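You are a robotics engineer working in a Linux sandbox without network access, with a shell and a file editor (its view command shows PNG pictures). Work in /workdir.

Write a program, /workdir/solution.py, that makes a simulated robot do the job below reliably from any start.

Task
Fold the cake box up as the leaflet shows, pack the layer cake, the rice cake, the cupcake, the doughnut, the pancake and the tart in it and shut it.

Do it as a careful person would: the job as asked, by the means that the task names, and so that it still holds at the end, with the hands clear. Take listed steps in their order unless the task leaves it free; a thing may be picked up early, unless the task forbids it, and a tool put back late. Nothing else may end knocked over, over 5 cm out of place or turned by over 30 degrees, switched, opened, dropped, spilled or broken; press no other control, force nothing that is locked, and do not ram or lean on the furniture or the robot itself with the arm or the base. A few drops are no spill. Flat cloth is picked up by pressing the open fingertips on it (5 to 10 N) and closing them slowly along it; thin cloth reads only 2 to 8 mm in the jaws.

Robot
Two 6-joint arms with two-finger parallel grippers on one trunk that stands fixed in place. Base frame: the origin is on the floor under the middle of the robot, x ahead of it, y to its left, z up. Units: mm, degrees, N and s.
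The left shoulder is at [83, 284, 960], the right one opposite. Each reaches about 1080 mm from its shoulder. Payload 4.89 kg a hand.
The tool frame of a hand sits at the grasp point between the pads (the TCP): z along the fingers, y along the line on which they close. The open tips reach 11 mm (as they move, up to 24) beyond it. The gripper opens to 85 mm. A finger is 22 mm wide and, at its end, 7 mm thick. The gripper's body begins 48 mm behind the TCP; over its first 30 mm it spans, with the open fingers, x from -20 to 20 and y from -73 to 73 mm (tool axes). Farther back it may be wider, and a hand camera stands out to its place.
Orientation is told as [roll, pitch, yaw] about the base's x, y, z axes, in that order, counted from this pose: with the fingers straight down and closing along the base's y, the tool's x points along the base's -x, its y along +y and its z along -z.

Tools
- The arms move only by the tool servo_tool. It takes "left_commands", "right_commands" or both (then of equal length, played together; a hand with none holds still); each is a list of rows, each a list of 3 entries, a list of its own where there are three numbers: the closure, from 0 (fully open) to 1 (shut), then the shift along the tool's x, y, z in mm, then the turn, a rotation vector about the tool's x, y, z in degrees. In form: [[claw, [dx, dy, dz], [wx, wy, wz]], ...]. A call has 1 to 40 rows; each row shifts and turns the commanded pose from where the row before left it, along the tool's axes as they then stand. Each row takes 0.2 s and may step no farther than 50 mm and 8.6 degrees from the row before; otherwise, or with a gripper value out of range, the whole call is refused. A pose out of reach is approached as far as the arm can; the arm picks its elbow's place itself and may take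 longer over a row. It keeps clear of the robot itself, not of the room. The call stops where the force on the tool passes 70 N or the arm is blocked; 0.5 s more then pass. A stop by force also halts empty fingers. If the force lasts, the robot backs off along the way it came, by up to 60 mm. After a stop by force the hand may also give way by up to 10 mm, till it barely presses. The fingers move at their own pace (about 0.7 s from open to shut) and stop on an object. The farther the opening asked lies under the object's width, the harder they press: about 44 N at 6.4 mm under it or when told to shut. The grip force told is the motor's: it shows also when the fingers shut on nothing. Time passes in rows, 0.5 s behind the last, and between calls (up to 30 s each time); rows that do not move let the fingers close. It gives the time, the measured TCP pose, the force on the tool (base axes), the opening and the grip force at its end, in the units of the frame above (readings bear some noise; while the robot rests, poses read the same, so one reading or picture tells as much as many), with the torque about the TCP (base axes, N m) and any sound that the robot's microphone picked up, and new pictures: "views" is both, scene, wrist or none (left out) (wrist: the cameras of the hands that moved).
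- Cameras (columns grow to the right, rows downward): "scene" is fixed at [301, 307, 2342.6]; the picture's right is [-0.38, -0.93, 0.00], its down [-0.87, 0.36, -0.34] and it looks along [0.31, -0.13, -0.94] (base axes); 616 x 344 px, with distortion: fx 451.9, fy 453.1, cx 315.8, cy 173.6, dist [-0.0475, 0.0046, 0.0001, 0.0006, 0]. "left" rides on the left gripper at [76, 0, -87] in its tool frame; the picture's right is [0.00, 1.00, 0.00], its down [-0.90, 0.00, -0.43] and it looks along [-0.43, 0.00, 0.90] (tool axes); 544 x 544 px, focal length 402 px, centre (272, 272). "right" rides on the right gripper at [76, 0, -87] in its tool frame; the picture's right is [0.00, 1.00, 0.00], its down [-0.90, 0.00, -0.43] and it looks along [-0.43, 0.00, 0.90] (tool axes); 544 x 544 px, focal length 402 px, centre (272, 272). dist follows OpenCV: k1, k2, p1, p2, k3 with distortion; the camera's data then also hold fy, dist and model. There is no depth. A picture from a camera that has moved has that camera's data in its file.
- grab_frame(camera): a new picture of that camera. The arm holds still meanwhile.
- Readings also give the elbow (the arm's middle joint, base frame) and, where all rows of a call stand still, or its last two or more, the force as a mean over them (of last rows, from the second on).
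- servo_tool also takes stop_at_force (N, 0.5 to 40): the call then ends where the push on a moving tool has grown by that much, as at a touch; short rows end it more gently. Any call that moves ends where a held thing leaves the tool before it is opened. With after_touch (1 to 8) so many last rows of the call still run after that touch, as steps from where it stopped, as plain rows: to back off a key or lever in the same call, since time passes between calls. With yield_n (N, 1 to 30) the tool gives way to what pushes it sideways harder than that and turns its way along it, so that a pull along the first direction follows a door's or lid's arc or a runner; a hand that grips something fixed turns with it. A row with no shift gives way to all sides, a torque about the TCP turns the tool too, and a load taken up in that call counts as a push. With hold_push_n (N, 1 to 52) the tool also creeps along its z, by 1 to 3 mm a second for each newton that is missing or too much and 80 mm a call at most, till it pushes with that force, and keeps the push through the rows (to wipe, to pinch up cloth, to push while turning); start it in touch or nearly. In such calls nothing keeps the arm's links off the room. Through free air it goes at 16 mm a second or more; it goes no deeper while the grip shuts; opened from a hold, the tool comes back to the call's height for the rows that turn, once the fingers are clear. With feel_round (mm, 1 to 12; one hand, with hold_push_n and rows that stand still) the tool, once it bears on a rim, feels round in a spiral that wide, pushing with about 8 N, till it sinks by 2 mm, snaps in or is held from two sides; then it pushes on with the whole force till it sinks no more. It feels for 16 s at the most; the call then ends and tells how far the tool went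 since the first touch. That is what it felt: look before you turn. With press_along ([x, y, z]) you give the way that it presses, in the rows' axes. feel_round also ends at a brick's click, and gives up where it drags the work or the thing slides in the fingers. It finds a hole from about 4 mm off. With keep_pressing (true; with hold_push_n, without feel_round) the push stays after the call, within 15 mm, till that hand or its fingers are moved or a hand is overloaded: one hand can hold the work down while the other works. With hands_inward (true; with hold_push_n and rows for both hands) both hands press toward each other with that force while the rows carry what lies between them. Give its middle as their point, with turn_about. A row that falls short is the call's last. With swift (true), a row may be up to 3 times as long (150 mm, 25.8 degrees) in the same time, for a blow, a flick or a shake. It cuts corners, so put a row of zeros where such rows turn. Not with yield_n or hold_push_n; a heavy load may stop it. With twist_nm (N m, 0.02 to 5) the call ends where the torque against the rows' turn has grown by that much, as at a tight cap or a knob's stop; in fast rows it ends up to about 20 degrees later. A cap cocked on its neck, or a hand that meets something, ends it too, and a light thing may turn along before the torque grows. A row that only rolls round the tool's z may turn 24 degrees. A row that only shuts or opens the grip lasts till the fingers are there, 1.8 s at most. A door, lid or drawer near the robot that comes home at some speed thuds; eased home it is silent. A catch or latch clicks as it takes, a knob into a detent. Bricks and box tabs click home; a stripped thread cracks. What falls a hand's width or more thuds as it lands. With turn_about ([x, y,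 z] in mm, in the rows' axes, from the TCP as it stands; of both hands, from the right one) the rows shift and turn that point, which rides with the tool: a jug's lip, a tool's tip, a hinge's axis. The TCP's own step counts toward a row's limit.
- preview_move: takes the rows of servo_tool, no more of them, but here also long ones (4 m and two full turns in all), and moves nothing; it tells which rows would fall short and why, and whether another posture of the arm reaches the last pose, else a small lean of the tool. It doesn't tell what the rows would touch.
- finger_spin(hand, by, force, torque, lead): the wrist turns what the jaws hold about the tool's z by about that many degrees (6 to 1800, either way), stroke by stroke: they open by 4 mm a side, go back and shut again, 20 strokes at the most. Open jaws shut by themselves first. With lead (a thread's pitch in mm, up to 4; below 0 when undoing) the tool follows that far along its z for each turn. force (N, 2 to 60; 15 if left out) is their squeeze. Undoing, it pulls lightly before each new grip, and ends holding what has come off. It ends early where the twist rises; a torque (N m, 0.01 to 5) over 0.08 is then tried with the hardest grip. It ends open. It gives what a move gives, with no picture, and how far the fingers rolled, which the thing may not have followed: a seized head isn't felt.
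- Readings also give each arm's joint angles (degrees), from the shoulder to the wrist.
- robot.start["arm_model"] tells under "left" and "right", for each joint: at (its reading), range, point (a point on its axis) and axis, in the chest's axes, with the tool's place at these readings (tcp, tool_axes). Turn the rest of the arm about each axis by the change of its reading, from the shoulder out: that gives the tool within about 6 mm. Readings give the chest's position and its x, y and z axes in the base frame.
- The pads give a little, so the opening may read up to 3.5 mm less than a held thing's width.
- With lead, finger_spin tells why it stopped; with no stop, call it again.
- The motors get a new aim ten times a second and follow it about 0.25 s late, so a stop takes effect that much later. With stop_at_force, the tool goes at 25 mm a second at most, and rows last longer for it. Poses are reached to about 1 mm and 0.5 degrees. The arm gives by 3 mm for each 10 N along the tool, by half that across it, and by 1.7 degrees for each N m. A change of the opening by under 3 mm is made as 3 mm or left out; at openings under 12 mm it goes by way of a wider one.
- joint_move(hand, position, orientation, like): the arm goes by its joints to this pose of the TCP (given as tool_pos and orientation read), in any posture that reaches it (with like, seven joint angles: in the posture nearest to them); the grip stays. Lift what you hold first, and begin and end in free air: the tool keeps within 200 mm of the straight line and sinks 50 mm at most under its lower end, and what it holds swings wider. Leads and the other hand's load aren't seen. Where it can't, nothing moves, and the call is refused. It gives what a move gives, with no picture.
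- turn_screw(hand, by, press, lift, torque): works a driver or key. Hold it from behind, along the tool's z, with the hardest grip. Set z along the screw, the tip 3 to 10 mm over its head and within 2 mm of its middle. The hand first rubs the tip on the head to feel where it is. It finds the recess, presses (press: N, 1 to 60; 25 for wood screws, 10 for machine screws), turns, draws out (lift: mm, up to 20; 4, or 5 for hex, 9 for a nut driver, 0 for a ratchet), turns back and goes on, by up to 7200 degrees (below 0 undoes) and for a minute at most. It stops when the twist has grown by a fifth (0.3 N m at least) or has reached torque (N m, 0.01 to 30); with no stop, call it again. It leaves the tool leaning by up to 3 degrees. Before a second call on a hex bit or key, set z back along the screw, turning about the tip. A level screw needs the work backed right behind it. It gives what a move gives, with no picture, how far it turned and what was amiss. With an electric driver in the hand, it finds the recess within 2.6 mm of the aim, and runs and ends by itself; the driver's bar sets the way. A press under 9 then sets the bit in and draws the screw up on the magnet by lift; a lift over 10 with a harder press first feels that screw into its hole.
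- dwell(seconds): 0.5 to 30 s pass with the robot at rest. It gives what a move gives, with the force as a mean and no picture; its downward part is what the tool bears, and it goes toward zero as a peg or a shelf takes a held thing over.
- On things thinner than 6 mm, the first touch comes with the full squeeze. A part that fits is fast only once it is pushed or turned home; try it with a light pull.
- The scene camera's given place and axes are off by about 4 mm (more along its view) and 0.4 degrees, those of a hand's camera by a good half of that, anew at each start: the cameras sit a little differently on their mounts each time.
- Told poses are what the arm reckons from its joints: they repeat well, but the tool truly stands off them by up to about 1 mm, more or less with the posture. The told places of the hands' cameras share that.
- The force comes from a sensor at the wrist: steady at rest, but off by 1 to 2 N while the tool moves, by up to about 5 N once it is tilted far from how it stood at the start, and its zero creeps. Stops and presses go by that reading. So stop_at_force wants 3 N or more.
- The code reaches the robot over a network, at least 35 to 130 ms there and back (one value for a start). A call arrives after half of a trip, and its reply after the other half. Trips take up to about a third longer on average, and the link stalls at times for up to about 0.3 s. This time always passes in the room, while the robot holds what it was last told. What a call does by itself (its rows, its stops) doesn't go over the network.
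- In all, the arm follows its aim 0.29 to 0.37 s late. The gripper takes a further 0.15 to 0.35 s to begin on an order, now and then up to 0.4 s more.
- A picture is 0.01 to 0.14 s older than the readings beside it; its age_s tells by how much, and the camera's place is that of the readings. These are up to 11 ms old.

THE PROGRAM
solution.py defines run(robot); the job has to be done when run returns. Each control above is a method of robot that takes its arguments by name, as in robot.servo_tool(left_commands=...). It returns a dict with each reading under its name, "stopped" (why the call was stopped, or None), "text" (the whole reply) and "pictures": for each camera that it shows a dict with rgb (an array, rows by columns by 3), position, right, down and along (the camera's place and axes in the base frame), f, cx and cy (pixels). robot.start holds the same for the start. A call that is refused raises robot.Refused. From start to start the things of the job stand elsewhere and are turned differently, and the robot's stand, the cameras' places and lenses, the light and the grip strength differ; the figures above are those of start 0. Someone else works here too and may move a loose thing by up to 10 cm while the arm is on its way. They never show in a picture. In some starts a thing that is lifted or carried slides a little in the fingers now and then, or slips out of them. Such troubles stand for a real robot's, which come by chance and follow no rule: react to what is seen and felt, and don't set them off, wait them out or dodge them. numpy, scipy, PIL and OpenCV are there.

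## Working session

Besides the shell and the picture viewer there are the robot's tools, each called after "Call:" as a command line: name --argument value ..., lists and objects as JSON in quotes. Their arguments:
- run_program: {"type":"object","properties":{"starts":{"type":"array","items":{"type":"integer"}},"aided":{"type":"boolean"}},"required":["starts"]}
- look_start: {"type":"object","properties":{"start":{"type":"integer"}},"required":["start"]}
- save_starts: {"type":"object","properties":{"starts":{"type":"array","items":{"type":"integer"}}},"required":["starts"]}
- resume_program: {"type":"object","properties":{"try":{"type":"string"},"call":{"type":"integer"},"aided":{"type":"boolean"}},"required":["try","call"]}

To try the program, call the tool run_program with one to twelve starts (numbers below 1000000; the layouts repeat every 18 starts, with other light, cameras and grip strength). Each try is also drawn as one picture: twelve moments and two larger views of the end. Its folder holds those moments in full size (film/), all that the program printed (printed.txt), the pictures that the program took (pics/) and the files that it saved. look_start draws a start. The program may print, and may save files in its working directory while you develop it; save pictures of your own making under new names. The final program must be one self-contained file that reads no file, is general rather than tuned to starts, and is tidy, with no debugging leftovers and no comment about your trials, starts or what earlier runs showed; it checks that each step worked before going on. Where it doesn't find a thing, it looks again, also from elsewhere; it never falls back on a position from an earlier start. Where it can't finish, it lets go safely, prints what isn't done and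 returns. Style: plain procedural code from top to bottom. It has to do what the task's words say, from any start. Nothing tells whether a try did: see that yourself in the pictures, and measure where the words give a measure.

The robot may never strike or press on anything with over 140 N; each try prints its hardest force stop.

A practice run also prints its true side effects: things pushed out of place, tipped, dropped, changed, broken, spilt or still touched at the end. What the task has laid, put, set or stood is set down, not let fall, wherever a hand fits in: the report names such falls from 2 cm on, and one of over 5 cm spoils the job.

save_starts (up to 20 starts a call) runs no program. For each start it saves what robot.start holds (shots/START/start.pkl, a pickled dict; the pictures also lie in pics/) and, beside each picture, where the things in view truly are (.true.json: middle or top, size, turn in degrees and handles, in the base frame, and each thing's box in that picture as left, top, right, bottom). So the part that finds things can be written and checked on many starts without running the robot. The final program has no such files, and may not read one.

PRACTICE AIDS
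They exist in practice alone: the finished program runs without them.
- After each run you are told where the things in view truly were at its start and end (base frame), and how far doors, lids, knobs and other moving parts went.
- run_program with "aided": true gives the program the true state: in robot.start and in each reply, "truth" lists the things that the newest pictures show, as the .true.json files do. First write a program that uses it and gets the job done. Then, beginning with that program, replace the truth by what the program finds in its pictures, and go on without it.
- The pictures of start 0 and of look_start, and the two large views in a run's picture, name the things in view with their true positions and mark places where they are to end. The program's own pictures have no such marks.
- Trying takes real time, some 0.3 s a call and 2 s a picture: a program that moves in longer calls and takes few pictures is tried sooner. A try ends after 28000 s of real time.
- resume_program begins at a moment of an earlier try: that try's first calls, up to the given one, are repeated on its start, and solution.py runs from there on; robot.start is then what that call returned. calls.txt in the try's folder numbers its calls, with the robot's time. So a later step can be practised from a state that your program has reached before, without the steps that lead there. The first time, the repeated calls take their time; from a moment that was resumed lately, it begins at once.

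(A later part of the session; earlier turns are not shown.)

```bash
cd /workdir && cat solution.py | sed -n 1,420p
```

```text
"""Folds the cake box, packs the six cakes and shuts the lid.

All work is done in a frame that is mirrored in y where needed, so that the lid lies toward +y.
Hand 'F' works at the box's front end and hand 'L' at its lid end.  The box frame has its origin
on the table under the middle of the base, with y toward the lid.  Units are mm, degrees and N.
"""
import re

import cv2
import numpy as np
from scipy.ndimage import distance_transform_edt, map_coordinates
from scipy.optimize import least_squares
from scipy.spatial.transform import Rotation

X, Y, Z = np.eye(3)
DOWN = np.diag([-1.0, 1.0, -1.0])
END = {'F': -1, 'L': 1}
OPEN = 85.0
TABLE = 740.0  # height of the table top
HOVER = 160.0  # height of the fingertips while the camera looks at a cake, clear of the hand's shadow
CARRY = 78.0   # their height while they carry it
SQUASH = 1.6   # how much they squeeze it at first; a hard grip would leave a dent
CAMERA = np.array([76.0, 0, -87])

# The right half of the flat blank's outline, from the front end to the lid end.
OUTLINE = [(0, -183), (36, -183), (37, -186), (69, -186), (70, -183), (92.4, -183), (95, -139), (133.5, -139),
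           (143.5, -120), (143.5, -80), (144.8, -78), (144.8, 78), (143, 80), (143, 115), (133, 134.4), (96, 134.4),
           (111, 146), (123, 163), (132, 183), (132, 261.5), (92, 277), (87.6, 283), (75.8, 323), (0, 323)]

# Length, width and height of each cake, and how high above its foot the fingertips grip it.
CAKES = {'layer cake': (44, 34, 31, 12), 'rice cake': (44, 34, 31, 12), 'cupcake': (42, 42, 35, 8),
         'doughnut': (46.3, 46.3, 20, 2.5), 'pancake': (52, 30, 23, 2.5), 'tart': (44, 44, 22, 5)}
# The patch of its own colour that a cake shows from above: length, width, height and the width of its hole.
PATCHES = {'layer cake': (44, 34, 30, 0), 'rice cake': (44, 34, 30, 0), 'cupcake': (38, 38, 24, 0),
           'doughnut': (46, 46, 15, 14), 'pancake': (52, 29, 15, 0), 'tart': (44, 44, 15, 28)}
# Colours against the table's, in shade and in glare, on a log scale: red over green, blue over green, brightness.
COLOURS = {'table': [(0.03, -0.03, -0.3), (-0.04, 0.05, 0.15)], 'card': [(-0.2, 0.25, -0.2), (-0.31, 0.38, 0.8)],
           'leaf': [(-0.68, -0.42, -0.3), (-0.52, -0.1, 0.12)], 'layer cake': [(0.82, 0.63, -0.75), (0.18, 0.48, 0.25)],
           'rice cake': [(-0.83, -0.52, 0), (-0.54, 0.02, 0.58)], 'cupcake': [(0.06, 0.92, -0.3), (0, 0.76, 0.22)],
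           'doughnut': [(0.12, -0.2, -0.15), (0.03, -0.16, 0.28)], 'pancake': [(-0.64, -0.5, 0.15), (-0.54, -0.32, 0.6)],
           'tart': [(-0.03, -0.56, 0.1), (-0.15, -0.47, 0.48)]}

state = {'robot': None, 'side': 1, 'edge': 0.0, 'box': None, 'pinned': None, 'carrying': None, 'packed': [], 'heard': ''}
pose, aim, force, gap, asked, squeeze, table_colour, waiting = {}, {}, {}, {}, {}, {}, {}, {}
mount = {'left': np.zeros(6), 'right': np.zeros(6)}


class Stuck(Exception):
    """A step did not work, and trying again did not help."""


# ---------------------------------------------------------------- geometry

def sin(a):
    return np.sin(np.radians(a))


def cos(a):
    return np.cos(np.radians(a))


def turn(axis, angle):
    return Rotation.from_rotvec(np.asarray(axis, float) * angle, degrees=True).as_matrix()


def placed(points, box):
    """Points of the box frame in the work frame."""
    return np.asarray(points, float) @ turn(Z, box[2]).T + [box[0], box[1], TABLE]


def in_box(point):
    return turn(Z, -state['box'][2]) @ (point - placed((0, 0, 0), state['box']))


def tip_length(opening):
    return np.interp(opening, [0, 10, 21, 32, 42.5, 53, 64.4, 75, 85.3],
                     [23.7, 24.1, 24.1, 23.5, 22.4, 20.5, 17.9, 14.8, 11.0])


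def at(tip, axes, opening, box=None):
    """The waypoint that puts the middle of the fingertips at a point of the box frame."""
    box = state['box'] if box is None else box
    return placed(tip - axes[:, 2] * tip_length(opening), box), turn(Z, box[2]) @ axes, opening


def here(hand, shift=(0, 0, 0), opening=None):
    return aim[hand][0] + shift, aim[hand][1], asked[hand] if opening is None else opening


def leaning(hand, lean, spin=0, ahead=0):
    """Tool axes with the wrist leaning toward the hand's own end, and back toward the robot."""
    return turn(Y, -ahead) @ turn(X, -END[hand] * lean) @ turn(Z, -END[hand] * spin) @ DOWN


def lowest(axes):
    """From the middle of the shut fingertips to their lowest point."""
    return -np.sign(axes[2, 0].round(3)) * 11 * axes[:, 0] - np.sign(axes[2, 1].round(3)) * 7 * axes[:, 1]


def tip_of(hand):
    point, axes = pose[hand]
    return in_box(point + axes[:, 2] * tip_length(asked[hand]))


def force_on(hand):
    return turn(Z, -state['box'][2]) @ force[hand]


def in_reach(hand, waypoint):
    point, axes, _ = waypoint
    return np.linalg.norm(point - 242 * axes[:, 2] - [60, END[hand] * 420, 960]) < 905


def first_in_reach(hand, waypoints):
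    return next((waypoint for waypoint in waypoints if in_reach(hand, waypoint)), waypoints[-1])


# ---------------------------------------------------------------- moving

def arm(hand):
    return 'right' if (hand == 'F') == (state['side'] > 0) else 'left'


def note(reply):
    mirror = np.array([1.0, state['side'], 1.0])
    for hand in 'FL':
        name = arm(hand)
        if name + '_tool_pos' in reply:
            axes = Rotation.from_euler('xyz', reply[name + '_orientation'], degrees=True).as_matrix() @ DOWN
            pose[hand] = (mirror * reply[name + '_tool_pos'], mirror[:, None] * axes * mirror)
            force[hand] = mirror * reply[name + '_wrist_force']
            gap[hand] = reply[name + '_opening']
            squeeze[hand] = reply[name + '_gripper_force']
    if state['pinned'] and force[state['pinned'][0]][2] > 15:
        hand, offset = state['pinned']
        state['box'] = np.append(pose[hand][0][:2] + offset, state['box'][2])
    state['heard'] += ' '.join(line for line in reply['text'].split('\n') if line.startswith('heard'))
    return reply


def take_stock(reply):
    note(reply)
    for hand in 'FL':
        aim[hand], asked[hand] = pose[hand], min(gap[hand], OPEN)


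def wait(seconds):
    note(state['robot'].dwell(seconds=seconds))


def holding(hand, grip=0.2):
    """A light grip hardly stands out from the noise of the grip force, so readings are summed till the case is plain."""
    excess = squeeze[hand] - grip
    for reading in range(12):
        if not -0.8 < excess < 0.5:
            break
        wait(0.5)
        excess += squeeze[hand] - grip
    return excess > 0


def rows_of(start, waypoints, step):
    """Servo rows through the waypoints, each with the number of the waypoint it leads to."""
    (p0, a0), side, rows = start, state['side'], []
    for number, (p1, a1, opening) in enumerate(waypoints):
        w = Rotation.from_matrix(a0.T @ a1).as_rotvec(degrees=True)
        n = int(max(1, np.ceil(np.linalg.norm(p1 - p0) / step), np.ceil(np.linalg.norm(w) / 8)))
        for i in range(n):
            shift = (a0 @ turn(w, i / n)).T @ (p1 - p0) / n
            closure = float(np.clip(1 - opening / 85.3, 0, 1))
            rows.append(([closure, (shift * [1, side, 1]).tolist(), (w / n * [side, 1, side]).tolist()], number))
        p0, a0 = p1, a1
    return rows


def move(ways, step=40, resumes=20, **options):
    """Leads each hand through its waypoints.  True if they got to the end."""
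    rows = {hand: rows_of(aim[hand], way, step) for hand, way in ways.items()}
    count = max(map(len, rows.values()))
    for hand, way in ways.items():
        rows[hand] += [([rows[hand][-1][0][0], [0, 0, 0], [0, 0, 0]], len(way) - 1)] * (count - len(rows[hand]))
        asked[hand] = way[-1][2]
    for first in range(0, count, 40):
        commands = {arm(hand) + '_commands': [row for row, _ in rows[hand][first:first + 40]] for hand in ways}
        reply = note(state['robot'].servo_tool(**commands, views='none', **options))
        if reply['stopped'] or 'out of reach' in reply['text']:
            for hand in ways:
                aim[hand] = pose[hand]
            stop = re.search(r'stopped in row (\d+) \((\w+) hand\): (.*)', reply['text'])
            if not (stop and resumes and may_go_on(ways, *stop.groups()[1:])):
                return False
            row = first + int(stop.group(1)) - 1
            return move({hand: way[rows[hand][row][1]:] for hand, way in ways.items()}, step, resumes - 1, **options)
    for hand, way in ways.items():
        aim[hand] = way[-1][:2]
        if 'hold_push_n' in options:
            aim[hand] = (pose[hand][0] - force[hand] / 2.7, aim[hand][1])
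        elif np.linalg.norm(force[hand]) < 2 and np.linalg.norm(aim[hand][0] - pose[hand][0]) > 1.5:
            aim[hand] = pose[hand]
    return True


def may_go_on(hands, stopped_arm, reason):
    """After a stop: a cake may only have stirred in the fingers, or a jolt may have eased the hand that pins the box."""
    if 'left the tool' in reason:
        return not state['carrying'] or holding(state['carrying'])
    holder = state['pinned'] and state['pinned'][0]
    if not holder or holder in hands or arm(holder) != stopped_arm:
        return False
    spot, aim[holder] = here(holder), pose[holder]
    return bear_down(holder, spot)


def go(hand, *waypoints, step=40):
    """A move that has to get through."""
    if not move({hand: waypoints}, step):
        raise Stuck('the %s hand was held up on its way' % arm(hand))


def touch(hand, waypoint, step=3, push=4):
    """Creeps toward the waypoint.  True if the hand met something."""
    return not move({hand: [waypoint]}, step, stop_at_force=push)


def bear_down(hand, waypoint):
    """Feels for the card at the waypoint and presses it onto the table.  The press lasts while the other hand works."""
    touch(hand, waypoint, step=5)
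    if tip_of(hand)[2] > 16:
        return False
    down = (aim[hand][1].T @ -Z * [1, state['side'], 1]).tolist()
    move({hand: [here(hand)] * 6}, hold_push_n=40, keep_pressing=True, press_along=down)
    return force[hand][2] > 25


# ---------------------------------------------------------------- seeing

def look(hand):
    """A picture of the hand's camera, with the camera's place and axes in the work frame."""
    name = arm(hand)
    return as_view(note(state['robot'].grab_frame(camera=name))['pictures'][name], name, gap[hand])


def as_view(picture, name, opening):
    mirror = np.array([1.0, state['side'], 1.0])
    rows, columns = np.indices(picture['rgb'].shape[:2])
    fingers = (rows > picture['cy'] + 44) & (np.abs(columns - picture['cx']) > 1.5 * opening - 15)
    return {'arm': name, 'rgb': cv2.GaussianBlur(picture['rgb'].astype(np.float32), (0, 0), 0.7),
            'clear': (~fingers).astype(np.float32), 'position': mirror * picture['position'], 'f': picture['f'],
            'axes': mirror[:, None] * np.column_stack([picture[k] for k in ('right', 'down', 'along')]),
            'centre': np.array([picture['cx'], picture['cy']]) - 0.5}


def camera_of(view, error=None):
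    """The camera's place and axes, corrected for how it sits on its mount."""
    error = mount[view['arm']] if error is None else error
    return view['position'] + view['axes'] @ error[:3], view['axes'] @ turn(error[3:], 1)


def pixels_of(view, points):
    position, axes = camera_of(view)
    local = (points - position) @ axes
    return view['centre'] + view['f'] * local[..., :2] / np.maximum(local[..., 2:], 1)


def points_of(view, pixels, height, error=None):
    """Where the rays through the pixels come down to the height."""
    position, axes = camera_of(view, error)
    rays = np.concatenate([(pixels - view['centre']) / view['f'], np.ones_like(pixels[..., :1])], -1) @ axes.T
    return position + rays * ((height - position[2]) / rays[..., 2])[..., None]


def colours_at(view, points):
    """The colours at a grid of points, and which of the points are in sight."""
    pixels = pixels_of(view, points).astype(np.float32)
    return (cv2.remap(view['rgb'], pixels, None, cv2.INTER_LINEAR),
            cv2.remap(view['clear'], pixels, None, cv2.INTER_LINEAR) > 0.99)


def grid(xs, ys, height):
    x, y = np.meshgrid(xs, ys, indexing='ij')
    return np.stack([x, y, np.full_like(x, height)], -1)


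def whole(half):
    return half + [(-x, y) for x, y in half[::-1]]


def edges_along(corners, height=3.0):
    """Points and outward normals along a line of corners that runs anticlockwise round the card."""
    points, normals = [], []
    for a, b in zip(np.array(corners[:-1], float), np.array(corners[1:], float)):
        length = np.linalg.norm(b - a)
        for distance in np.arange(5, length - 4.9, 4):
            points.append([*(a + (b - a) * distance / length), height])
            normals.append([(b - a)[1] / length, (a - b)[0] / length, 0])
    return np.array(points), np.array(normals)


def find_edges(view, edges, box, width):
    """Searches across the expected edges for the step from white card to what lies beside it."""
    points, normals = edges
    offsets = np.arange(-width - 2, width + 2.1, 0.5)
    lines = placed(points[:, None] + offsets[:, None] * normals[:, None], box)
    colours, clear = colours_at(view, lines)
    blue = colours[..., 2]
    drop = (blue[:, :-6] - blue[:, 6:]) / (blue[:, :-6] + 20)
    slope = np.maximum(blue[:, :-1] - blue[:, 1:], 0) ** 2 + 1e-6
    near = np.abs(np.arange(slope.shape[1]) - (drop.argmax(1)[:, None] + 2.5)) <= 4
    found = (slope * near * (offsets[:-1] + 0.25)).sum(1) / (slope * near).sum(1)
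    good = clear.all(1) & (drop.max(1) > 0.2)
    return good, pixels_of(view, placed(points + found[:, None] * normals, box))[good], clear.all(1)


def fit_box(views, edges, box, widths=(10, 5, 3), calibrate=False):
    """Fits the box's place, and the cameras' mounts if asked, to the edges.  Also gives the share that fits."""
    points, normals = edges
    arms = sorted({view['arm'] for view in views}) if calibrate else []
    values = np.concatenate([box, *[mount[name] for name in arms]])
    stiffness = np.concatenate([[0.05] * 3, *[[0.5] * 3 + [4] * 3 for _ in arms]])
    usual = np.concatenate([box, np.zeros(6 * len(arms))])

    def misses(values):
        errors, parts = dict(zip(arms, values[3:].reshape(-1, 6))), []
        for view, (good, pixels, _) in zip(views, found):
            expected = placed(points[good], values[:3])
            seen = points_of(view, pixels, expected[:, 2], errors.get(view['arm']))
            parts.append(((seen - expected) * (normals[good] @ turn(Z, values[2]).T)).sum(1))
        return np.concatenate(parts)

    for width in widths:
        found = [find_edges(view, edges, values[:3], width) for view in views]
        for scale in (width, width / 3, width / 6):
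            weights = 1 / np.hypot(1, misses(values) / scale) ** 2
            values = least_squares(lambda v: np.append(weights * misses(v), stiffness * (v - usual)),
                                   values, x_scale='jac').x
        mount.update(zip(arms, values[3:].reshape(-1, 6)))
    in_sight = max(sum(clear.sum() for _, _, clear in found), 0.75 * len(points) if len(views) > 1 else 40)
    return values[:3], (np.abs(misses(values)) < 1.2).sum() / in_sight


def spot_box(views, stage, yaws):
    """The rough place of the box, by matching its shape from above against what is white on the table."""
    tray = [(0, -83), (98, -83), (98, 80)]
    lid = [corner for corner in OUTLINE if corner[1] > 140]
    half = {'flat': OUTLINE, 'walled': [(0, -183), (96, -183), (98, 80)] + lid, 'lid': tray + lid, 'locked': tray + lid,
            'tray': tray + [(94, 250), (0, 250)]}[stage]
    xs, ys = np.arange(400, 1200, 4.0), np.arange(-700, 700, 4.0)
    ground = grid(xs, ys, TABLE)
    white, seen = np.zeros(ground.shape[:2], np.float32), np.zeros(ground.shape[:2], np.float32)
    for view in views:
        colours, clear = colours_at(view, ground)
        red, blue = colours[..., 0], colours[..., 2]
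        low, high = np.percentile(blue[clear & (red > np.median(red[clear]))], [10, 97])
        white += clear * np.clip(6 * ((blue - low) / (high - low) - 0.55), -1, 1)
        seen += clear
    white *= (xs[:, None] > state['edge']) / np.maximum(seen, 1)
    best = (-np.inf, None)
    for yaw in yaws:
        shape = np.zeros((181, 181), np.uint8)
        corners = np.array(whole(half)) @ turn(Z, yaw)[:2, :2].T / 4 + 90
        cv2.fillPoly(shape, [(corners[:, ::-1] * 16).round().astype(np.int32)], 1, shift=4)
        inner = cv2.erode(shape, np.ones((9, 9)))
        template = 2.0 * shape - cv2.dilate(shape, np.ones((9, 9))) - 0.7 * inner
        score = cv2.filter2D(white, -1, template.astype(np.float32), borderType=cv2.BORDER_CONSTANT)
        i, j = np.unravel_index(score.argmax(), score.shape)
        if score[i, j] > best[0]:
            best = (score[i, j], np.array([xs[i], ys[j], yaw]))
    return best[1]


def edges_of(stage):
    """The edges of the box that stand out against the table at a stage of the folding."""
    flat = edges_along(whole(OUTLINE))
    if stage == 'flat':
        return flat
    rim = [edges_along([(97, -75), (97, 75)], 49.7), edges_along([(-95.3, 75), (-95.3, -75)], 49.7),
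           edges_along([(-90, -83.5), (90, -83.5)], 51)]
    front, lid = ([part[keep] for part in flat] for keep in (flat[0][:, 1] < -141, flat[0][:, 1] > 150))
    parts = {'walled': [front, lid], 'lid': [lid], 'locked': [lid, rim[2]], 'tray': rim}[stage]
    return np.vstack([part[0] for part in parts]), np.vstack([part[1] for part in parts])


def viewpoint(hand, y, height, spin=0):
    """The waypoint from which the camera has a spot on the box's middle line in the middle of its clear field."""
    axes, box = turn(Z, spin) @ DOWN, state['box']
    offset = height * (Z + 0.235 * axes[:, 0]) - axes @ CAMERA
    tilts = [turn(Y, -ahead) for ahead in (0, 4, 8, 12, 16)]
    return first_in_reach(hand, [(placed(y * Y + tilt @ offset, box), turn(Z, box[2]) @ tilt @ axes, OPEN)
                                 for tilt in tilts])


def look_over_box(stage, height=390, spin=0):
    ends = {'F': -50 if stage == 'tray' else -90, 'L': 210}
    move({hand: [viewpoint(hand, ends[hand], height, spin)] * 2 for hand in 'FL'})
    return [look(hand) for hand in 'FL']


def locate(stage):
    """Measures where the box is, searching the whole table if it is not where it was."""
    edges, last = edges_of(stage), state['box']
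    shift = lambda box: np.abs(box - state['box']).max()
    for height in (390, 450, 350, 500, 420):
        views = look_over_box(stage, height)
        fits = [fit_box(views, edges, state['box'])]
        if fits[0][1] < 0.8:
            rough = spot_box(views, stage, range(-45, 46, 3))
            fits += [fit_box(views, edges, start + [0, y, 0], (14, 6, 3))
                     for start in (fits[0][0], rough) for y in (-20, 0, 20)]
        box, share = max(fits, key=lambda fit: fit[1] - 0.1 * (shift(fit[0]) > 30))
        settled = share >= 0.5 and shift(box) < 30
        state['box'] = box if share >= 0.5 else last
        if settled:
            return dict(zip('FL', views))
    raise Stuck('the box was not found')


def learn_table_colour(views):
    """Notes for each camera how the table looks beside the blank; all other colours are told against it."""
    points, normals = edges_of('flat')
    beside = placed(points + 18 * normals, state['box'])
```

```bash
cd /workdir && cat solution.py | sed -n 420,800p
```

```text
    beside = placed(points + 18 * normals, state['box'])
    beside = beside[None, beside[:, 0] > np.median(beside[:, 0])]
    for name in mount:
        samples = [colours_at(view, beside) for view in views if view['arm'] == name]
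        table_colour[name] = np.median(np.vstack([colours[clear] for colours, clear in samples]), 0)


def likeness(view, points, kind):
    """1 where the colour is nearest to that kind's, 0 where it is not or out of sight."""
    colours, clear = colours_at(view, points)
    logs = np.log((colours + 4) / (table_colour[view['arm']] + 4))
    tone, off = np.stack([logs[..., 0] - logs[..., 1], logs[..., 2] - logs[..., 1], 0.4 * logs[..., 1]], -1), {}
    for name, ends in COLOURS.items():
        dull, shiny = np.array(ends) * [1, 1, 0.4]
        share = np.clip((tone - dull) @ (shiny - dull) / np.sum((shiny - dull) ** 2), 0, 1)
        off[name] = np.linalg.norm(tone - dull - share[..., None] * (shiny - dull), axis=-1)
    own = off.pop(kind)
    return clear * np.clip((np.minimum(np.min(list(off.values()), 0), 0.3) - own) / 0.05, 0, 1).astype(np.float32)


def contours(view, points, pitch):
    """1 where a sharp step in colour runs close by.  A cake has such an outline, and glare has none."""
    logs = cv2.GaussianBlur(np.log(colours_at(view, points)[0] + 8), (0, 0), 0.8 / pitch)
    span = cv2.morphologyEx(logs, cv2.MORPH_GRADIENT, np.ones((5, 5) if pitch < 2 else (3, 3))).max(-1)
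    return np.clip(span / 0.15 - 1, 0, 1)


def spot_cake(views, name, xs, ys, foot=10, least=0.5):
    """The x, y and yaw at which a patch of the cake's colour and shape lies within the grid, or None."""
    length, width, height, hole = PATCHES[name]
    ground, pitch = grid(xs, ys, TABLE + foot + height), xs[1] - xs[0]
    u, v = grid(*[np.arange(-40, 40.1, pitch)] * 2, 0).transpose(2, 0, 1)[:2]
    match = lambda picture, template: cv2.filter2D(picture, -1, template.astype(np.float32), borderType=cv2.BORDER_CONSTANT)
    best = (least, None)
    for view in views:
        like, sharp = likeness(view, ground, name), contours(view, ground, pitch)
        for place in state['packed']:
            like[np.linalg.norm(ground[..., :2] - placed(place, state['box'])[:2], axis=-1) < 22] = 0
        for yaw in range(0, 180 if length > width else 1, 3 if pitch < 2 else 10):
            along, across = u * cos(yaw) + v * sin(yaw), v * cos(yaw) - u * sin(yaw)
            outside = (np.maximum(np.abs(along) - length / 2, np.abs(across) - width / 2) if length > width
                       else np.hypot(u, v) - width / 2)
            inner = np.clip(0.5 - outside / pitch, 0, 1) * (np.hypot(u, v) >= hole / 2)
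            ring, rim = np.clip(0.5 + outside / pitch, 0, 1) * (outside < 10), np.abs(outside) < 1.5
            score = match(like, inner / inner.sum() - ring / ring.sum()) - 0.4 * (1 - match(sharp, rim / rim.sum()))
            i, j = np.unravel_index(score.argmax(), score.shape)
            if score[i, j] > best[0]:
                best = (score[i, j], np.array([xs[i], ys[j], yaw]))
    return best[1]


# ---------------------------------------------------------------- finding the blank and bringing it to the table's edge

def survey(y, x=640, pitch=6):
    """Pictures of the table from high up, with the hands that far to either side."""
    move({hand: [(np.array([x, END[hand] * y, 1140.0]), turn(Y, -pitch) @ DOWN, OPEN)] * 2 for hand in 'FL'})
    return [look(hand) for hand in 'FL']


def find_blank():
    for y, x in ((160, 640), (260, 700), (160, 560)):
        views = survey(y, x)
        box, share = fit_box(views, edges_of('flat'), spot_box(views, 'flat', range(-180, 180, 3)), (12, 6), True)
        if share > 0.6:
            state['side'] = 1 if cos(box[2]) > 0 else -1
            state['box'] = np.array([box[0], state['side'] * box[1], (state['side'] * box[2] + 90) % 180 - 90])
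            take_stock(state['robot'].dwell(seconds=0.5))
            return
    raise Stuck('the flat box was not found')


def calibrate():
    """Finds how the hand cameras sit on their mounts, from pictures of the blank with the hands turned."""
    for attempt in range(3):
        for name in mount:
            mount[name] = np.zeros(6)
        views = []
        for spin, height in ((-80, 330), (80, 330), (0, 390)):
            views += look_over_box('flat', height, spin)
        state['box'], share = fit_box(views, edges_of('flat'), state['box'], calibrate=True)
        if share > 0.75:
            return learn_table_colour(views)
        locate('flat')
    raise Stuck('the pictures of the flat box do not agree')


def feel_table_edge():
    y = placed([(x, y, 0) for x, y in whole(OUTLINE)], state['box'])[:, 1].min() - 35
    spot = lambda x, z: at(np.array([x, y, z]), DOWN, 0, box=(0, 0, 0))
    for x in (555, 480):
        go('F', spot(x, 110), spot(x, 15))
        if not touch('F', spot(x, -12), step=5) and touch('F', spot(state['box'][0], -12), step=5):
            state['edge'] = pose['F'][0][0] + 11
            return go('F', here('F', -25 * X), here('F', 130 * Z - 25 * X))
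        go('F', here('F', 110 * Z))
    raise Stuck("the table's edge was not found")


def map_boards():
    """A function that tells how far points on the table are from the leaf boards."""
    xs, ys = np.arange(450, 1150, 4.0), np.arange(-750, 750, 4.0)
    leaf = sum(likeness(view, grid(xs, ys, TABLE + 10), 'leaf') > 0 for view in survey(380, 660))
    leaf = cv2.morphologyEx((leaf > 0).astype(np.uint8), cv2.MORPH_OPEN, np.ones((3, 3)))
    leaf[xs < state['edge']] = 0
    distance = 4 * distance_transform_edt(leaf == 0) - 6
    return lambda points: map_coordinates(distance, [(points[:, 0] - xs[0]) / 4, (points[:, 1] - ys[0]) / 4],
                                          order=1, mode='nearest')


def plan_slide(room):
    """The blank's way to a place where its near side overhangs the table, clear of the boards."""
    start, rim = state['box'], edges_of('flat')[0][::3]
    working = np.vstack([rim, [(0, 360, 0)]])
    goals = [np.array([state['edge'] + 42, y, 0]) for y in range(-220, 140, 5)]
    goal = max(goals, key=lambda box: min(room(placed(working, box)).min(), 35) - 0.1 * abs(box[1] + 50))
    count = int(max(np.linalg.norm(goal[:2] - start[:2]) / 10, abs(goal[2] - start[2]) / 2, 2))
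    share = np.linspace(0, 1, count + 1)[:, None]
    bends = [np.array([0, y, yaw]) for y in range(-40, 41, 10) for yaw in (-8, -4, 0, 4, 8)]
    way = lambda bend: start + (goal - start) * share + bend * sin(180 * share)
    clearance = lambda bend: sum(min(room(placed(rim, box)).min(), 12) for box in way(bend))
    return way(max(bends, key=lambda bend: clearance(bend) - 0.05 * np.abs(bend).sum()))


def slide_blank(room):
    """Pushes the blank along with a fingertip in a notch of its outline at either end."""
    for attempt in range(5):
        locate('flat')
        way = plan_slide(room)
        if (np.abs(way[-1] - way[0]) < [7, 20, 2.5]).all():
            return
        notch, off, axes = {}, {}, {}
        for hand, corner in (('F', np.array([95.0, -152, 0])), ('L', np.array([84.0, 294, 0]))):
            flank = np.array([-1 if (placed(corner, way[-1]) - placed(corner, way[0]))[0] > 8 else 1, 1, 1])
            notch[hand], off[hand] = corner * flank, np.array([14, 4 * END[hand], 0]) * flank
            axes[hand] = leaning(hand, 12 * (hand == 'F'), 0, 25 * flank[0] if flank[0] > 0 else -12)
        spot = lambda hand, z, clear=1, box=None: at(notch[hand] + clear * off[hand] + z * Z - lowest(axes[hand]),
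                                                     axes[hand], 0, box)
        move({hand: [spot(hand, 110), spot(hand, 10)] for hand in 'FL'})
        level = {}
        for hand in 'FL':
            felt = touch(hand, spot(hand, -6))
            level[hand] = (tip_of(hand) + lowest(axes[hand]))[2] - 1 if felt else 0.3
        move({hand: [spot(hand, level[hand])] + [spot(hand, level[hand], 0, box) for box in [way[0], *way, way[-1]]]
              for hand in 'FL'}, step=15)
        state['box'] = way[-1]
        move({hand: [spot(hand, 3), spot(hand, 110)] for hand in 'FL'})
    raise Stuck("the flat box would not come to the table's edge")


# ---------------------------------------------------------------- holding and creasing

def other(hand):
    return 'L' if hand == 'F' else 'F'


def let_go(hand):
    state['pinned'] = None
    go(hand, here(hand, -110 * aim[hand][1][:, 2]), step=10)


def hold(hand, y, stage, then=None):
    """Locates the box and pins it to the table at a point of its middle line, where it is then to show those edges."""
    axes, edges = leaning(hand, 30, 90), edges_of(then or stage)
    for attempt in range(3):
        view = locate(stage)[other(hand)]
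        seen = 1 if then else fit_box([view], edges, state['box'], (3,))[1]
        go(hand, at(np.array([0, y, 5]) - 130 * axes[:, 2], axes, 30), at(np.array([0, y, 5]) - 60 * axes[:, 2], axes, 30))
        if bear_down(hand, at(np.array([0, y, 0]), axes, 30)):
            box, share = fit_box([look(other(hand))], edges, state['box'], (5, 3))
            stayed = share > 0.3 and np.abs(box - state['box']).max() < (7 if share > 0.7 else 4)
            if stayed or seen < 0.6:
                state['pinned'] = (hand, (box if stayed and share > 0.7 else state['box'])[:2] - pose[hand][0][:2])
                return
        let_go(hand)
    raise Stuck('the box could not be held down')


def bore(load, hand):
    """How much of an earlier force reading has gone, now that the hand is clear."""
    wait(0.8)
    return np.linalg.norm(load - force_on(hand))


def pry_up(hand, hinge, out, length, axes):
    """Lifts a flat panel by the grip of a finger's flank on its edge.  Gives where the hinge and the table were felt."""
    face, miss = 11, 0
    for attempt in range(4):
        outside = hinge + out * (length + face + 7 + miss)
        go(hand, at(outside + 70 * Z, axes, 0), at(outside + 10 * Z, axes, 0))
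        touch(hand, at(outside - 8 * Z, axes, 0))
        low, free = tip_of(hand)[2], force_on(hand)
        if not touch(hand, at(outside - 16 * out + low * Z, axes, 0), step=1.5):
            go(hand, at(outside + 70 * Z, axes, 0))
            continue
        miss = (tip_of(hand) - hinge) @ out - face - length
        arc = lambda a, press=9 + attempt: at(hinge + out * (miss + length * cos(a) + 1.5 * sin(a) + face - press)
                                              + Z * (low - 2 + length * sin(a)), axes, 0)
        go(hand, *[arc(0, press) for press in (0, 2, 4, 6, 8)],
           *[arc(a) for a in (0, 0, 0, 2, 4, 7, 10, 14, 20, 26, 32, 36, 36, 36)])
        push = (force_on(hand) - free) @ out
        go(hand, arc(36, 0), at(hinge + out * (length + face + 7 + miss) + 22 * Z, axes, 0))
        if push > 4:
            return hinge + out * miss, low
    raise Stuck('a panel would not come up from the table')


def crease(hand, hinge, out, length, angle, axes, seconds):
    """Folds a flat panel past the angle at which it is to stay, since the card springs back."""
    hinge, out = np.array([*hinge, 0.0]), np.array([*out, 0.0])
    face, heel = 11, -lowest(axes)[2]
    felt, low = pry_up(hand, hinge, out, length, axes)

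    def arc(a):
        flank = felt + out * (1.5 * sin(a) + face - np.interp(a, [25, 60], [5.5, 2.5]))
        if a <= 90:
            return at(flank + out * length * cos(a) + Z * (max(low, heel) + length * (sin(a) - sin(11))), axes, 0)
        return at(flank + out * (length - 10) * cos(a) + Z * (heel + 0.5 + (length - 10) * sin(a) - 1.5 * cos(a)), axes, 0)

    go(hand, at(felt + out * (length + face + 5) + Z * max(low, heel), axes, 0),
       *[arc(a) for a in (11, 11, 11, *range(14, angle, 6), angle)])
    wait(seconds)
    load = force_on(hand)
    go(hand, *[arc(a) for a in np.linspace(angle, angle / 2, 6)], at(felt + out * (0.4 * length + face) + 70 * Z, axes, 0))
    if bore(load, hand) < 1.2:
        raise Stuck('a panel slipped from the finger')


def fold_ear(hand, flank, first, seconds):
    """Sweeps the ear at the hand's own end of a side wall into the box, lifting it over the slots in the base."""
    end = END[hand]

    def spot(a, z=None, off=0):
        along, normal = np.array([-flank * sin(a), end * cos(a), 0]), np.array([flank * cos(a), end * sin(a), 0])
        flesh = max(np.abs(normal) @ [11, 7, 0], np.abs(normal) @ [8, 13, 0])
        radius, height = np.interp(a, [45, 110], [44, 35]), np.interp(a, [45, 110], [8, 22])
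        point = np.array([flank * 96.5, end * 78.2, z or height]) + radius * along + (1.5 + flesh + off) * normal
        return at(point, leaning(hand, np.interp(a, [0, 60], [12, 0])), 0)

    for attempt in range(3):
        off = 10 if first else 42
        go(hand, spot(first, 85, off), spot(first, 14, off), *[spot(a) for a in range(first, 71, 10)])
        if move({hand: [spot(a) for a in (*range(80, 162, 10), 162)]}, stop_at_force=6):
            wait(seconds)
            load = force_on(hand)
            go(hand, *[spot(a, 22) for a in np.linspace(162, 65, 6)], spot(65, 85))
            if bore(load, hand) > 0.3:
                return
        else:
            wall = lambda x, z: at(np.array([flank * x, end * 45, z]), DOWN, 0)
            go(hand, spot(60, 22), spot(60, 85), wall(75, 85), wall(75, 36),
               wall(92, 36), wall(92, 36), wall(75, 36), wall(75, 85), step=20)
        first = 20
    raise Stuck('an ear would not fold')


def fold_sides_and_ears():
    hold('L', 25, 'flat')
    for flank in (-1, 1):
        lean = next((a for a in (0, 8, 15) if in_reach('F', at(np.array([flank * 165, -15, 0]), leaning('F', a), 0))), 20)
        crease('F', (flank * 96.5, -15), (flank, 0), 48.2, 152, leaning('F', lean), 10)
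    for flank in (1, -1):
        fold_ear('F', flank, 0, 1.5)
    let_go('L')
    hold('F', -20, 'walled')
    for flank in (1, -1):
        fold_ear('L', flank, 0, 1.5)
    let_go('F')


# ---------------------------------------------------------------- the double front wall

def finger(hand, point, lean, across, opening=0):
    """The waypoint that has a point of the fingertips, that far along the jaws' line, at the given point."""
    axes = leaning(hand, lean)
    return at(point - axes[:, 1] * across, axes, opening)


def reach_under(hand, outside, end):
    """Slips the fingertips under an end of the card, at an x outside the table's edge.  Gives the x that was free."""
    for x in (outside, outside - 7):
        spot = lambda beyond, z: finger(hand, np.array([x, end + END[hand] * beyond, z]), 45, -END[hand] * 7)
        go(hand, spot(32, 130), spot(32, 22))
        if not touch(hand, spot(32, -26), step=5, push=5):
            go(hand, spot(-12, -26), spot(-13, -5), step=6)
            return x * X
    raise Stuck('there is no room to reach under the card')


def front_point(wall, roll, distance):
    """A point on the inner wall's outer face, with the front wall raised and the rest rolled over by these angles."""
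    way = lambda a: np.array([0, -cos(a), sin(a)])
    return (np.array([0, -81.5, 1.5]) + 48 * way(wall) + 7 * way(wall + min(roll / 2, 60))
            + distance * way(wall + roll) + 1.5 * way(wall + roll - 90))


def square_sides():
    for flank in (1, -1):
        spot = lambda x, z: at(np.array([flank * x, -45, z]), DOWN, 0)
        go('F', spot(135, 85), spot(135, 36))
        go('F', *[spot(106, 36)] * 3, step=8)
        go('F', spot(125, 36), spot(125, 85))


def raise_front():
    """Stands the front wall up from its overhanging corner and creases the roll."""
    for attempt in range(3):
        corner = reach_under('F', min(state['edge'] - placed((0, -183, 0), state['box'])[0] - 28, -60), -183)
        go('F', *[finger('F', front_point(a, 10, 33) + corner * np.interp(a, [15, 50], [1, 0]),
                         np.interp(a, [30, 90], [45, 30]), 7) for a in range(2, 91, 4)])
        go('F', *[finger('F', front_point(91, a, 32), np.interp(a, [10, 90], [30, 0]), np.interp(a, [85, 100], [7, -7]))
                  for a in range(15, 126, 10)], step=4)
        wait(3)
        load = force_on('F')
        go('F', *[finger('F', front_point(wall, roll, 38), 0, 7)
                  for wall, roll in ((90, 100), (90, 80), (80, 65), (65, 55), (45, 45))], step=8)
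        if bore(load, 'F') > 1.5:
            return
    raise Stuck('the front wall would not come up')


def pinch_front():
    """Straddles the front wall and rolls the inner wall down against it.  True if the two lie together."""
    line = -35 * X

    def pinch(roll):
        # The finger goes low on the inner wall and then rises, which draws the tabs over the base.
        point, lean = front_point(90, roll, np.interp(roll, [125, 155, 180], [32, 43, 36])) + line, (180 - roll) / 2
        opening = (point[1] + 83.5) / cos(lean)
        return finger('F', point, lean, opening / 2, opening - np.interp(roll, [155, 180], [0, 4]))

    go('F', *[finger('F', front_point(42, 42, 38) + line, 45, 28, 56)] * 3)
    go('F', *[finger('F', front_point(wall, roll, 34) + line, 45, 28, 56)
              for wall, roll in ((50, 50), (65, 60), (80, 70), (90, 80), (90, 90))], step=6)
    go('F', *[pinch(roll) for roll in (*range(97, 150, 7), *range(150, 181, 3))], step=3)
    wait(0.8)
    height, lift = tip_of('F')[2], 0
    while gap['F'] > 13 and lift < 12:
        lift += 3
        go('F', *[at(line + [0, gap['F'] / 2 - 84, height + lift], DOWN, 6.5)] * 4)
    # The base comes up a little with the wall.  It is eased down, so that it does not snap back under the other hand.
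    go('F', here('F', -lift / 3 * Z), step=1.5)
    return gap['F'] <= 13


def press_tabs_home():
    """While one hand guides the double wall low down, the other presses its top till the tabs click into their slots."""
    axes = leaning('L', 25)
    top = lambda z, back=0: at(np.array([75, -75, z]) - back * axes[:, 2], axes, 0)
    guide = lambda opening: at(np.array([-35, -78, 8]), DOWN, opening)
    go('F', *[here('F', opening=14)] * 3, guide(14), *[guide(9.5)] * 5, step=5)
    state['pinned'] = None
    go('L', here('L', (0, 0, 25)), here('L', (0, 20, 60)), at(np.array([55, -10, 65]), leaning('L', 35, 90), 30),
       top(65, 60), top(64))
    for opening in (9.5, 6.5, 10.5, 6.5):
        go('F', *[guide(opening)] * 6)
        go('L', *[top(32)] * 4, step=3)
        go('L', top(50), step=6)
        if 'click' in state['heard']:
            break
    go('F', *[guide(16)] * 4)
    go('L', top(38), top(38), top(64), step=6)
    go('L', top(65, 110))


def lock_front():
    for attempt in range(5):
        hold('L', 25, 'lid' if attempt else 'walled')
        square_sides()
        if attempt == 0:
            raise_front()
        state['heard'] = ''
        if pinch_front():
            press_tabs_home()
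        else:
            let_go('L')
        go('F', *[here('F', opening=40)] * 4, here('F', 100 * Z, 40))
        if 'click' in state['heard']:
            return
    raise Stuck('the front wall did not lock')
```

```bash
cd /workdir && cat solution.py | sed -n 800,1160p
```

```text
# ---------------------------------------------------------------- the lid

def behind_lid(angle, distance):
    """A point on the outer face of the back wall and the lid, raised in one line by the angle."""
    return np.array([0, 81.5 + distance * cos(angle) + 1.5 * sin(angle), 1.5 + distance * sin(angle) - 1.5 * cos(angle)])


def raise_lid():
    """Stands the back wall and the lid up from under the overhanging wing.  They spring half way back."""
    hold('F', -20, 'locked')
    for flank in (1, -1):
        fold_ear('L', flank, 70, 5)
    for attempt in range(3):
        wing = reach_under('L', -112, 273.5)
        back = lambda angle, distance=179: finger('L', behind_lid(angle, distance) + wing, 45, -7)
        go('L', *[back(a) for a in range(0, 100, 3)], step=10)
        wait(5)
        go('L', *[back(a) for a in range(96, 23, -4)], back(24, 260))
        go('L', here('L', 130 * Z), *[viewpoint('L', 380, 390)] * 2)
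        flap = placed(grid(np.arange(-20, 60.0), np.arange(305, 318.0), 3), state['box'])
        if likeness(look('L'), flap, 'card').mean() < 0.3:
            return let_go('F')
    raise Stuck('the lid would not come up')


def crease_wings_and_flap():
    """The box is rocked onto its lid for this, and back onto its base afterwards.  The flap gets
    only half a crease: it has to spring against the front wall to keep the lid shut."""
    hold('F', 180, 'tray', 'lid')
    for flank in (-1, 1):
        crease('L', (flank * 92.2, 228), (flank, 0), 40, 163, DOWN, 5)
    crease('L', (0, 282.6), (0, 1), 40.4, 90, leaning('L', 0, 90), 0.5)
    go('L', here('L', 100 * Y), viewpoint('L', 330, 390))
    let_go('F')
    over_base = lambda z: at(np.array([0, 20, z]), leaning('F', 0, 90), 0)
    go('F', here('F', 70 * Z), over_base(170), over_base(70))
    touch('F', over_base(6), step=4)
    go('F', over_base(170))


def push_onto_table():
    """Two fingertips on the near wall push the tray in from the table's edge."""
    for attempt in range(3):
        locate('tray')
        way = state['edge'] + 106 - state['box'][0]
        if way < 8:
            return
        spot = lambda x, z, box=None: at(np.array([x, 8, z]), DOWN, OPEN, box)
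        goal = np.array([state['box'][0] + way, state['box'][1], 0])
        go('F', spot(-125, 100), spot(-125, 22))
        go('F', spot(-109, 22), spot(-109, 22, goal), step=8)
        state['box'] = goal
        go('F', spot(-125, 22), spot(-125, 100))
    raise Stuck('the tray would not come onto the table')


# ---------------------------------------------------------------- packing

def find_cake(name, views):
    """Where the cake is.  Views from other places are added to those given, till one shows it plainly."""
    for station in ((380, 660), (520, 720), (240, 720), (450, 560), (140, 620), None):
        spot = spot_cake(views, name, np.arange(state['edge'], 1120, 2), np.arange(-750, 750, 2.0),
                         least=0.65 if station else 0.5)
        if spot is not None:
            return spot
        if station:
            views += survey(*station)
    raise Stuck('the %s was not found' % name)


def plan_rows(spots):
    """Each cake's hand and its x in that hand's row.  The widest goes in the middle.  A cake that can
    only be reached with a slanting hand goes to the far side, where the hand clears the near wall."""
    halfway, plan = np.median([spot[1] for spot in spots.values()]), {}
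    for hand in 'FL':
        row = sorted(spots, key=lambda name: END[hand] * (spots[name][1] - halfway) < 0)[:3]
        middle = max(row, key=lambda name: CAKES[name][1])
        row.remove(middle)
        above = lambda name: at(HOVER * Z, leaning(hand, 0, 0, 10), 0, spots[name] * [1, 1, 0])
        near, far = sorted(row, key=lambda name: not in_reach(hand, above(name)))
        plan[near], plan[far] = (hand, CAKES[near][0] / 2 - 75), (hand, 75 - CAKES[far][0] / 2)
        plan[middle] = (hand, (CAKES[near][0] - CAKES[far][0]) / 2)
    return plan


def in_tray(spot):
    return (np.abs(in_box([spot[0], spot[1], 0])[:2]) < [96, 81]).all()


def finger_room(frame, across):
    """How far the open fingers stay from the box's walls and lid, and from the other cakes."""
    corners = placed([(u, side * (across / 2 + v), 0) for u in (-11, 0, 11) for v in (8, 21) for side in (-1, 1)], frame)
    x, y, _ = np.array([in_box(corner) for corner in corners]).T
    walls = (np.minimum(95 - np.abs(x), 73 - np.abs(y)) if in_tray(frame)
             else np.maximum(np.abs(x) - 98, np.abs(y - 83) - 167))
    cakes = [placed(place, state['box']) for place in state['packed']] + list(waiting.values())
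    return np.min([walls] + [np.linalg.norm(corners[:, :2] - cake[:2], axis=1) - 22 for cake in cakes])


def plan_grasp(hand, name, spot, x):
    """The most upright grasp with room and in reach.
    Gives its frame on the table, its axes, the width in the jaws and the place in the box."""
    length, width, _, grip = CAKES[name]
    if length == width:
        outward = np.degrees(np.arctan2(spot[1] - END[hand] * 420, spot[0] - 60))
        ways = [(yaw, width) for yaw in (outward, *(state['box'][2] + np.array([0, 85, -85, 45, -45])))]
    else:
        ways = [(spot[2], width), (spot[2] + 90, length)]
    grasps, bound = [], {'F': 52 if grip > 10 else 48, 'L': 60 if abs(x) < 20 else 52}[hand]
    for ahead in (0, 10, 20, 30, 40):
        for yaw, across in ways:
            frame, axes = np.array([spot[0], spot[1], (yaw + 90) % 180 - 90]), leaning(hand, 0, 0, ahead)
            place = np.array([x, END[hand] * (bound - across / 2), 0])
            if in_reach(hand, at(CARRY * Z, axes, 0, frame)) and in_reach(hand, at(place + CARRY * Z, axes, 0)):
                grasps.append((frame, axes, across, place))
    if not grasps:
        raise Stuck('the %s is out of reach' % name)
    return max(grasps, key=lambda grasp: min(finger_room(grasp[0], grasp[2]), 10 if grasp[2] < 48 else -1))


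def hover(hand, frame, axes, opening):
    """The waypoint for a look at what lies under the frame's origin."""
    return first_in_reach(hand, [at(HOVER * Z, turn(turn(Z, -frame[2]) @ Y, -ahead) @ axes, opening, frame)
                                 for ahead in (0, 5, 10, 15)])


def apart(one, another):
    return np.inf if another is None else np.linalg.norm(one[:2] - another[:2])


def spot_near(view, name, spot, least=0.4):
    return spot_cake([view], name, spot[0] + np.arange(-130, 131), spot[1] + np.arange(-130, 131),
                     foot=3 if in_tray(spot) else 10, least=least)


def note_neighbours(view, spot):
    """Keeps up with the waiting cakes about a spot, as far as the view shows them plainly."""
    for name in waiting:
        seen = spot_near(view, name, spot, 0.65) if apart(spot, waiting[name]) < 200 else None
        if seen is not None:
            waiting[name] = seen


def close_in(hand, name, spot, x):
    """Brings the open fingers right over the cake, and follows it if it has been moved.  Gives where it is, or None."""
    for attempt in range(4):
        frame, axes, across, _ = plan_grasp(hand, name, spot, x)
        go(hand, hover(hand, frame, axes, across + 16))
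        view = look(hand)
        aimed, spot = spot, spot_near(view, name, spot)
        if spot is None:
            return None
        note_neighbours(view, spot)
        if apart(aimed, spot) < 25:
            frame, axes, across, _ = plan_grasp(hand, name, spot, x)
            go(hand, *[at(z * Z, axes, across + 16, frame) for z in (120, 62, 62)], step=25)
            if (attempt and apart(aimed, spot) < 4) or apart(spot, spot_near(look(hand), name, spot)) < 7:
                return spot
            go(hand, here(hand, 50 * Z))


def pick(hand, name, spot, x):
    """Lifts the cake in a grip too light to dent it.
    Gives the fingertips' places for it in the box and where it was, or None."""
    frame, axes, across, place = plan_grasp(hand, name, spot, x)
    above = lambda z, opening=across + 16: at(z * Z, axes, opening, frame)
    touch(hand, above(-3), push=3)
    low = tip_of(hand)[2]
    foot = 3 if in_tray(spot) else low + lowest(axes)[2]
    height = max(foot + CAKES[name][3], low + 2)
    if foot > 15 or height > foot + CAKES[name][2] - 8:
        return None
    for squash in SQUASH + 0.8 * np.arange(4):
        go(hand, *[above(height, across + 3)] * 5)
        go(hand, *[above(height, across - squash)] * 8)
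        wait(1.5)
        if holding(hand, 0.55):
            break
    go(hand, above(CARRY, asked[hand]), step=12)
    if holding(hand):
        return (place + (3 + height - foot) * Z, axes, state['box']), (height * Z, axes, frame)


def way_to_row(hand, x):
    """A low way into the box: straight over the front wall, or round the lid's far side and over the side wall."""
    corners = [(x, -130)] if hand == 'F' else [(128, 330), (128, 230), (128, 70)]
    return [first_in_reach(hand, [at(np.array([*corner, CARRY + 2 * ahead]), leaning(hand, 0, 0, ahead), asked[hand])
                                  for ahead in (0, 10, 20, 30)])
            for corner in corners if END[hand] * (tip_of(hand)[1] - corner[1]) > 0]


def set_down(hand, way, tip, axes, frame):
    """Carries the cake along the way and lowers it onto a place.  False if it slipped out or met something."""
    over = lambda z: at(np.array([*tip[:2], z]), axes, asked[hand], frame)
    if move({hand: way + [over(CARRY)]}) and holding(hand) and not touch(hand, over(tip[2] + 14), step=5, push=4):
        held = holding(hand)
        touch(hand, over(tip[2] - 0.5), step=1.5, push=3)
        return held
    return False


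def carry(hand, name, spot, x):
    """Takes the cake to its place, or back if that is blocked.  True if it was set down in the box."""
    places, stands = pick(hand, name, spot, x), False
    if places:
        state['carrying'], way = hand, way_to_row(hand, x)
        stands = set_down(hand, way, *places[0])
        if not stands and holding(hand):
            back = [here(hand, (CARRY - tip_of(hand)[2]) * Z)] + way[::-1]
            if not set_down(hand, back, *places[1]) and holding(hand):
                raise Stuck('there is no room to set the %s down' % name)
        state['carrying'] = None
        go(hand, *[here(hand, opening=asked[hand] + 8)] * 6)
    go(hand, here(hand, 45 * Z), step=12)
    return stands


def pack_cake(name, spot, hand, x):
    """A cake that slipped from the fingers is taken up again, wherever it came to lie."""
    for attempt in range(8):
        move({other(hand): [viewpoint(other(hand), -330 * END[hand], 390)]})
        seen = close_in(hand, name, spot, x)
        stands = seen is not None and carry(hand, name, seen, x)
        place = plan_grasp(hand, name, spot if seen is None else seen, x)[3]
        move({hand: [here(hand, (HOVER - tip_of(hand)[2]) * Z, 60)] * 2})
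        views = [look(hand), *locate('tray').values()]
        goal = placed(place, state['box'])
        spot = spot_cake(views, name, goal[0] + np.arange(-50, 51), goal[1] + np.arange(-50, 51), foot=3)
        spot = find_cake(name, views) if spot is None else spot
        if stands and np.abs(spot[:2] - goal[:2]).max() < 9 + 3 * attempt:
            break
    if not in_tray(spot):
        raise Stuck('the %s would not go into the box' % name)
    state['packed'].append(in_box([spot[0], spot[1], TABLE]))


def pack_cakes():
    views = []
    waiting.update({name: find_cake(name, views) for name in CAKES})
    plan = plan_rows(waiting)
    locate('tray')
    for name in CAKES:
        pack_cake(name, waiting.pop(name), *plan[name])


# ---------------------------------------------------------------- shutting

def on_lid(angle, distance, flap=0, down=0):
    """A point on the outer face of the lid, tipped forward on the upright back wall, or that far down its flap."""
    way = lambda a: np.array([0, cos(a), sin(a)])
    return (np.array([0, 81.5, 1.5]) + 48.2 * way(91) + distance * way(91 + angle)
            + down * way(91 + angle + flap) + 1.5 * way(1 + angle + flap))


def over_back_edge(angle, distance=48, z=32, spare=0):
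    """The waypoint that has one finger on the lid and the other behind the back wall."""
    top, rear = on_lid(angle, distance), np.array([0, 83.0, z])
    lean = np.degrees(np.arctan2(top[2] - rear[2], rear[1] - top[1]))
    return at((top + rear) / 2 + spare * np.array([0, 0.75, 0.75]), leaning('L', lean), np.linalg.norm(rear - top) + spare)


def tip_lid_over():
    """One hand braces the front wall while the other brings the lid over, till its flap hangs before that wall."""
    brace = lambda y, z: at(np.array([0, y, z]), leaning('F', 45), 0)
    back = lambda angle, distance: finger('L', behind_lid(angle, distance), 45, -7)
    go('F', brace(-140, 110), brace(-120, 20), brace(-90, 20))
    go('L', back(45, 350), back(15, 290), back(18, 176))
    go('L', *[back(a, np.interp(a, [50, 85], [176, 110])) for a in range(25, 91, 5)])
    go('L', *[finger('L', on_lid(a, 55), np.interp(a, [10, 70], [45, 20]), -7) for a in range(5, 61, 5)], step=5)
    go('L', over_back_edge(58, 50, 34, 4), over_back_edge(58, 50, 34), step=2)
    go('L', over_back_edge(62, 48, 34), over_back_edge(68), step=3)
    go('F', brace(-140, 20))


def tuck_flap():
    """Bends the flap in behind the front wall while the lid comes down, and presses the lid home."""
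    def push(angle, flap, down, higher):
        point = on_lid(angle, 153, flap, down)
        return at(np.array([0, point[1] - 11, max(point[2] + higher, 58)]), leaning('F', 0, 90), 0)

    go('F', at(np.array([0, -150, 75]), leaning('F', 0, 90), 0))
    go('F', *[push(68, flap, 38, np.interp(flap, [75, 100], [-8, 2])) for flap in (48, 75, 90, 100, 106, 106)], step=3)
    for angle in (72, 76, 80):
        move({'L': [over_back_edge(angle + 2, 48, 30)], 'F': [push(angle, 100, 28, 0)]}, step=3)
    move({'L': [over_back_edge(angle, 48, 30) for angle in (86, 90, 93, 93)], 'F': [here('F', -1.5 * Y)]}, step=3)
    go('F', here('F', -15 * Y), step=5)
    press = lambda y, z: at(np.array([0, y, z]), leaning('F', 15, 90), 0)
    go('F', press(-100, 100), press(-58, 90))
    touch('F', press(-58, 49), push=15)
    let_go('L')
    wait(2)
    go('F', here('F', 11 * Z), step=3)
    let_go('F')


def lid_is_shut():
    """Measures the lid's height from the shift of its print between two pictures."""
    move({'L': [viewpoint('L', 330, 390)]})
    views = []
    for y in (-100, 40):
        move({'F': [viewpoint('F', y, 340)] * 2})
        views.append(look('F'))

    def match(z):
        points = placed(grid(np.arange(-70, 70.0), np.arange(-65, 0.0), z), state['box'])
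        return np.corrcoef([colours_at(view, points)[0][..., 1].ravel() for view in views])[0, 1]

    height = max(range(10, 130), key=match)
    return 42 <= height <= 54 and match(height) > 0.7


def shut_lid():
    for attempt in range(3):
        locate('tray')
        tip_lid_over()
        tuck_flap()
        wait(5)
        if lid_is_shut():
            return move({'F': [viewpoint('F', -330, 390)]})
    raise Stuck('the lid would not stay shut')


# ---------------------------------------------------------------- the job

def withdraw():
    """Sets down what is carried, opens the fingers and backs both hands off."""
    state['pinned'] = None
    for hand in 'FL':
        if state['carrying'] == hand:
            touch(hand, here(hand, (TABLE + 25 - aim[hand][0][2]) * Z), step=4)
            state['carrying'] = None
        opening = min(gap[hand] + 12 * (gap[hand] > 3), OPEN)
        move({hand: [here(hand, opening=opening)] * 5 + [here(hand, -100 * aim[hand][1][:, 2], opening)]}, step=15)


def bring_blank_to_edge():
    find_blank()
    calibrate()
    feel_table_edge()
    slide_blank(map_boards())


def run(robot):
    state['robot'] = robot
    take_stock(robot.start)
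    steps = [('bringing the flat box to hand', bring_blank_to_edge), ('folding the sides and ears', fold_sides_and_ears),
             ('locking the front wall', lock_front), ('raising the lid', raise_lid),
             ('folding the wings and flap', crease_wings_and_flap), ('pushing the box onto the table', push_onto_table),
             ('packing the cakes', pack_cakes), ('shutting the box', shut_lid)]
    for number, (_, step) in enumerate(steps):
        try:
            step()
        except (Stuck, robot.Refused) as trouble:
            print('Stopped: %s. Not done: %s.' % (trouble, ', '.join(name for name, _ in steps[number:])))
            return withdraw()
    print('The box is folded, packed and shut.')
```

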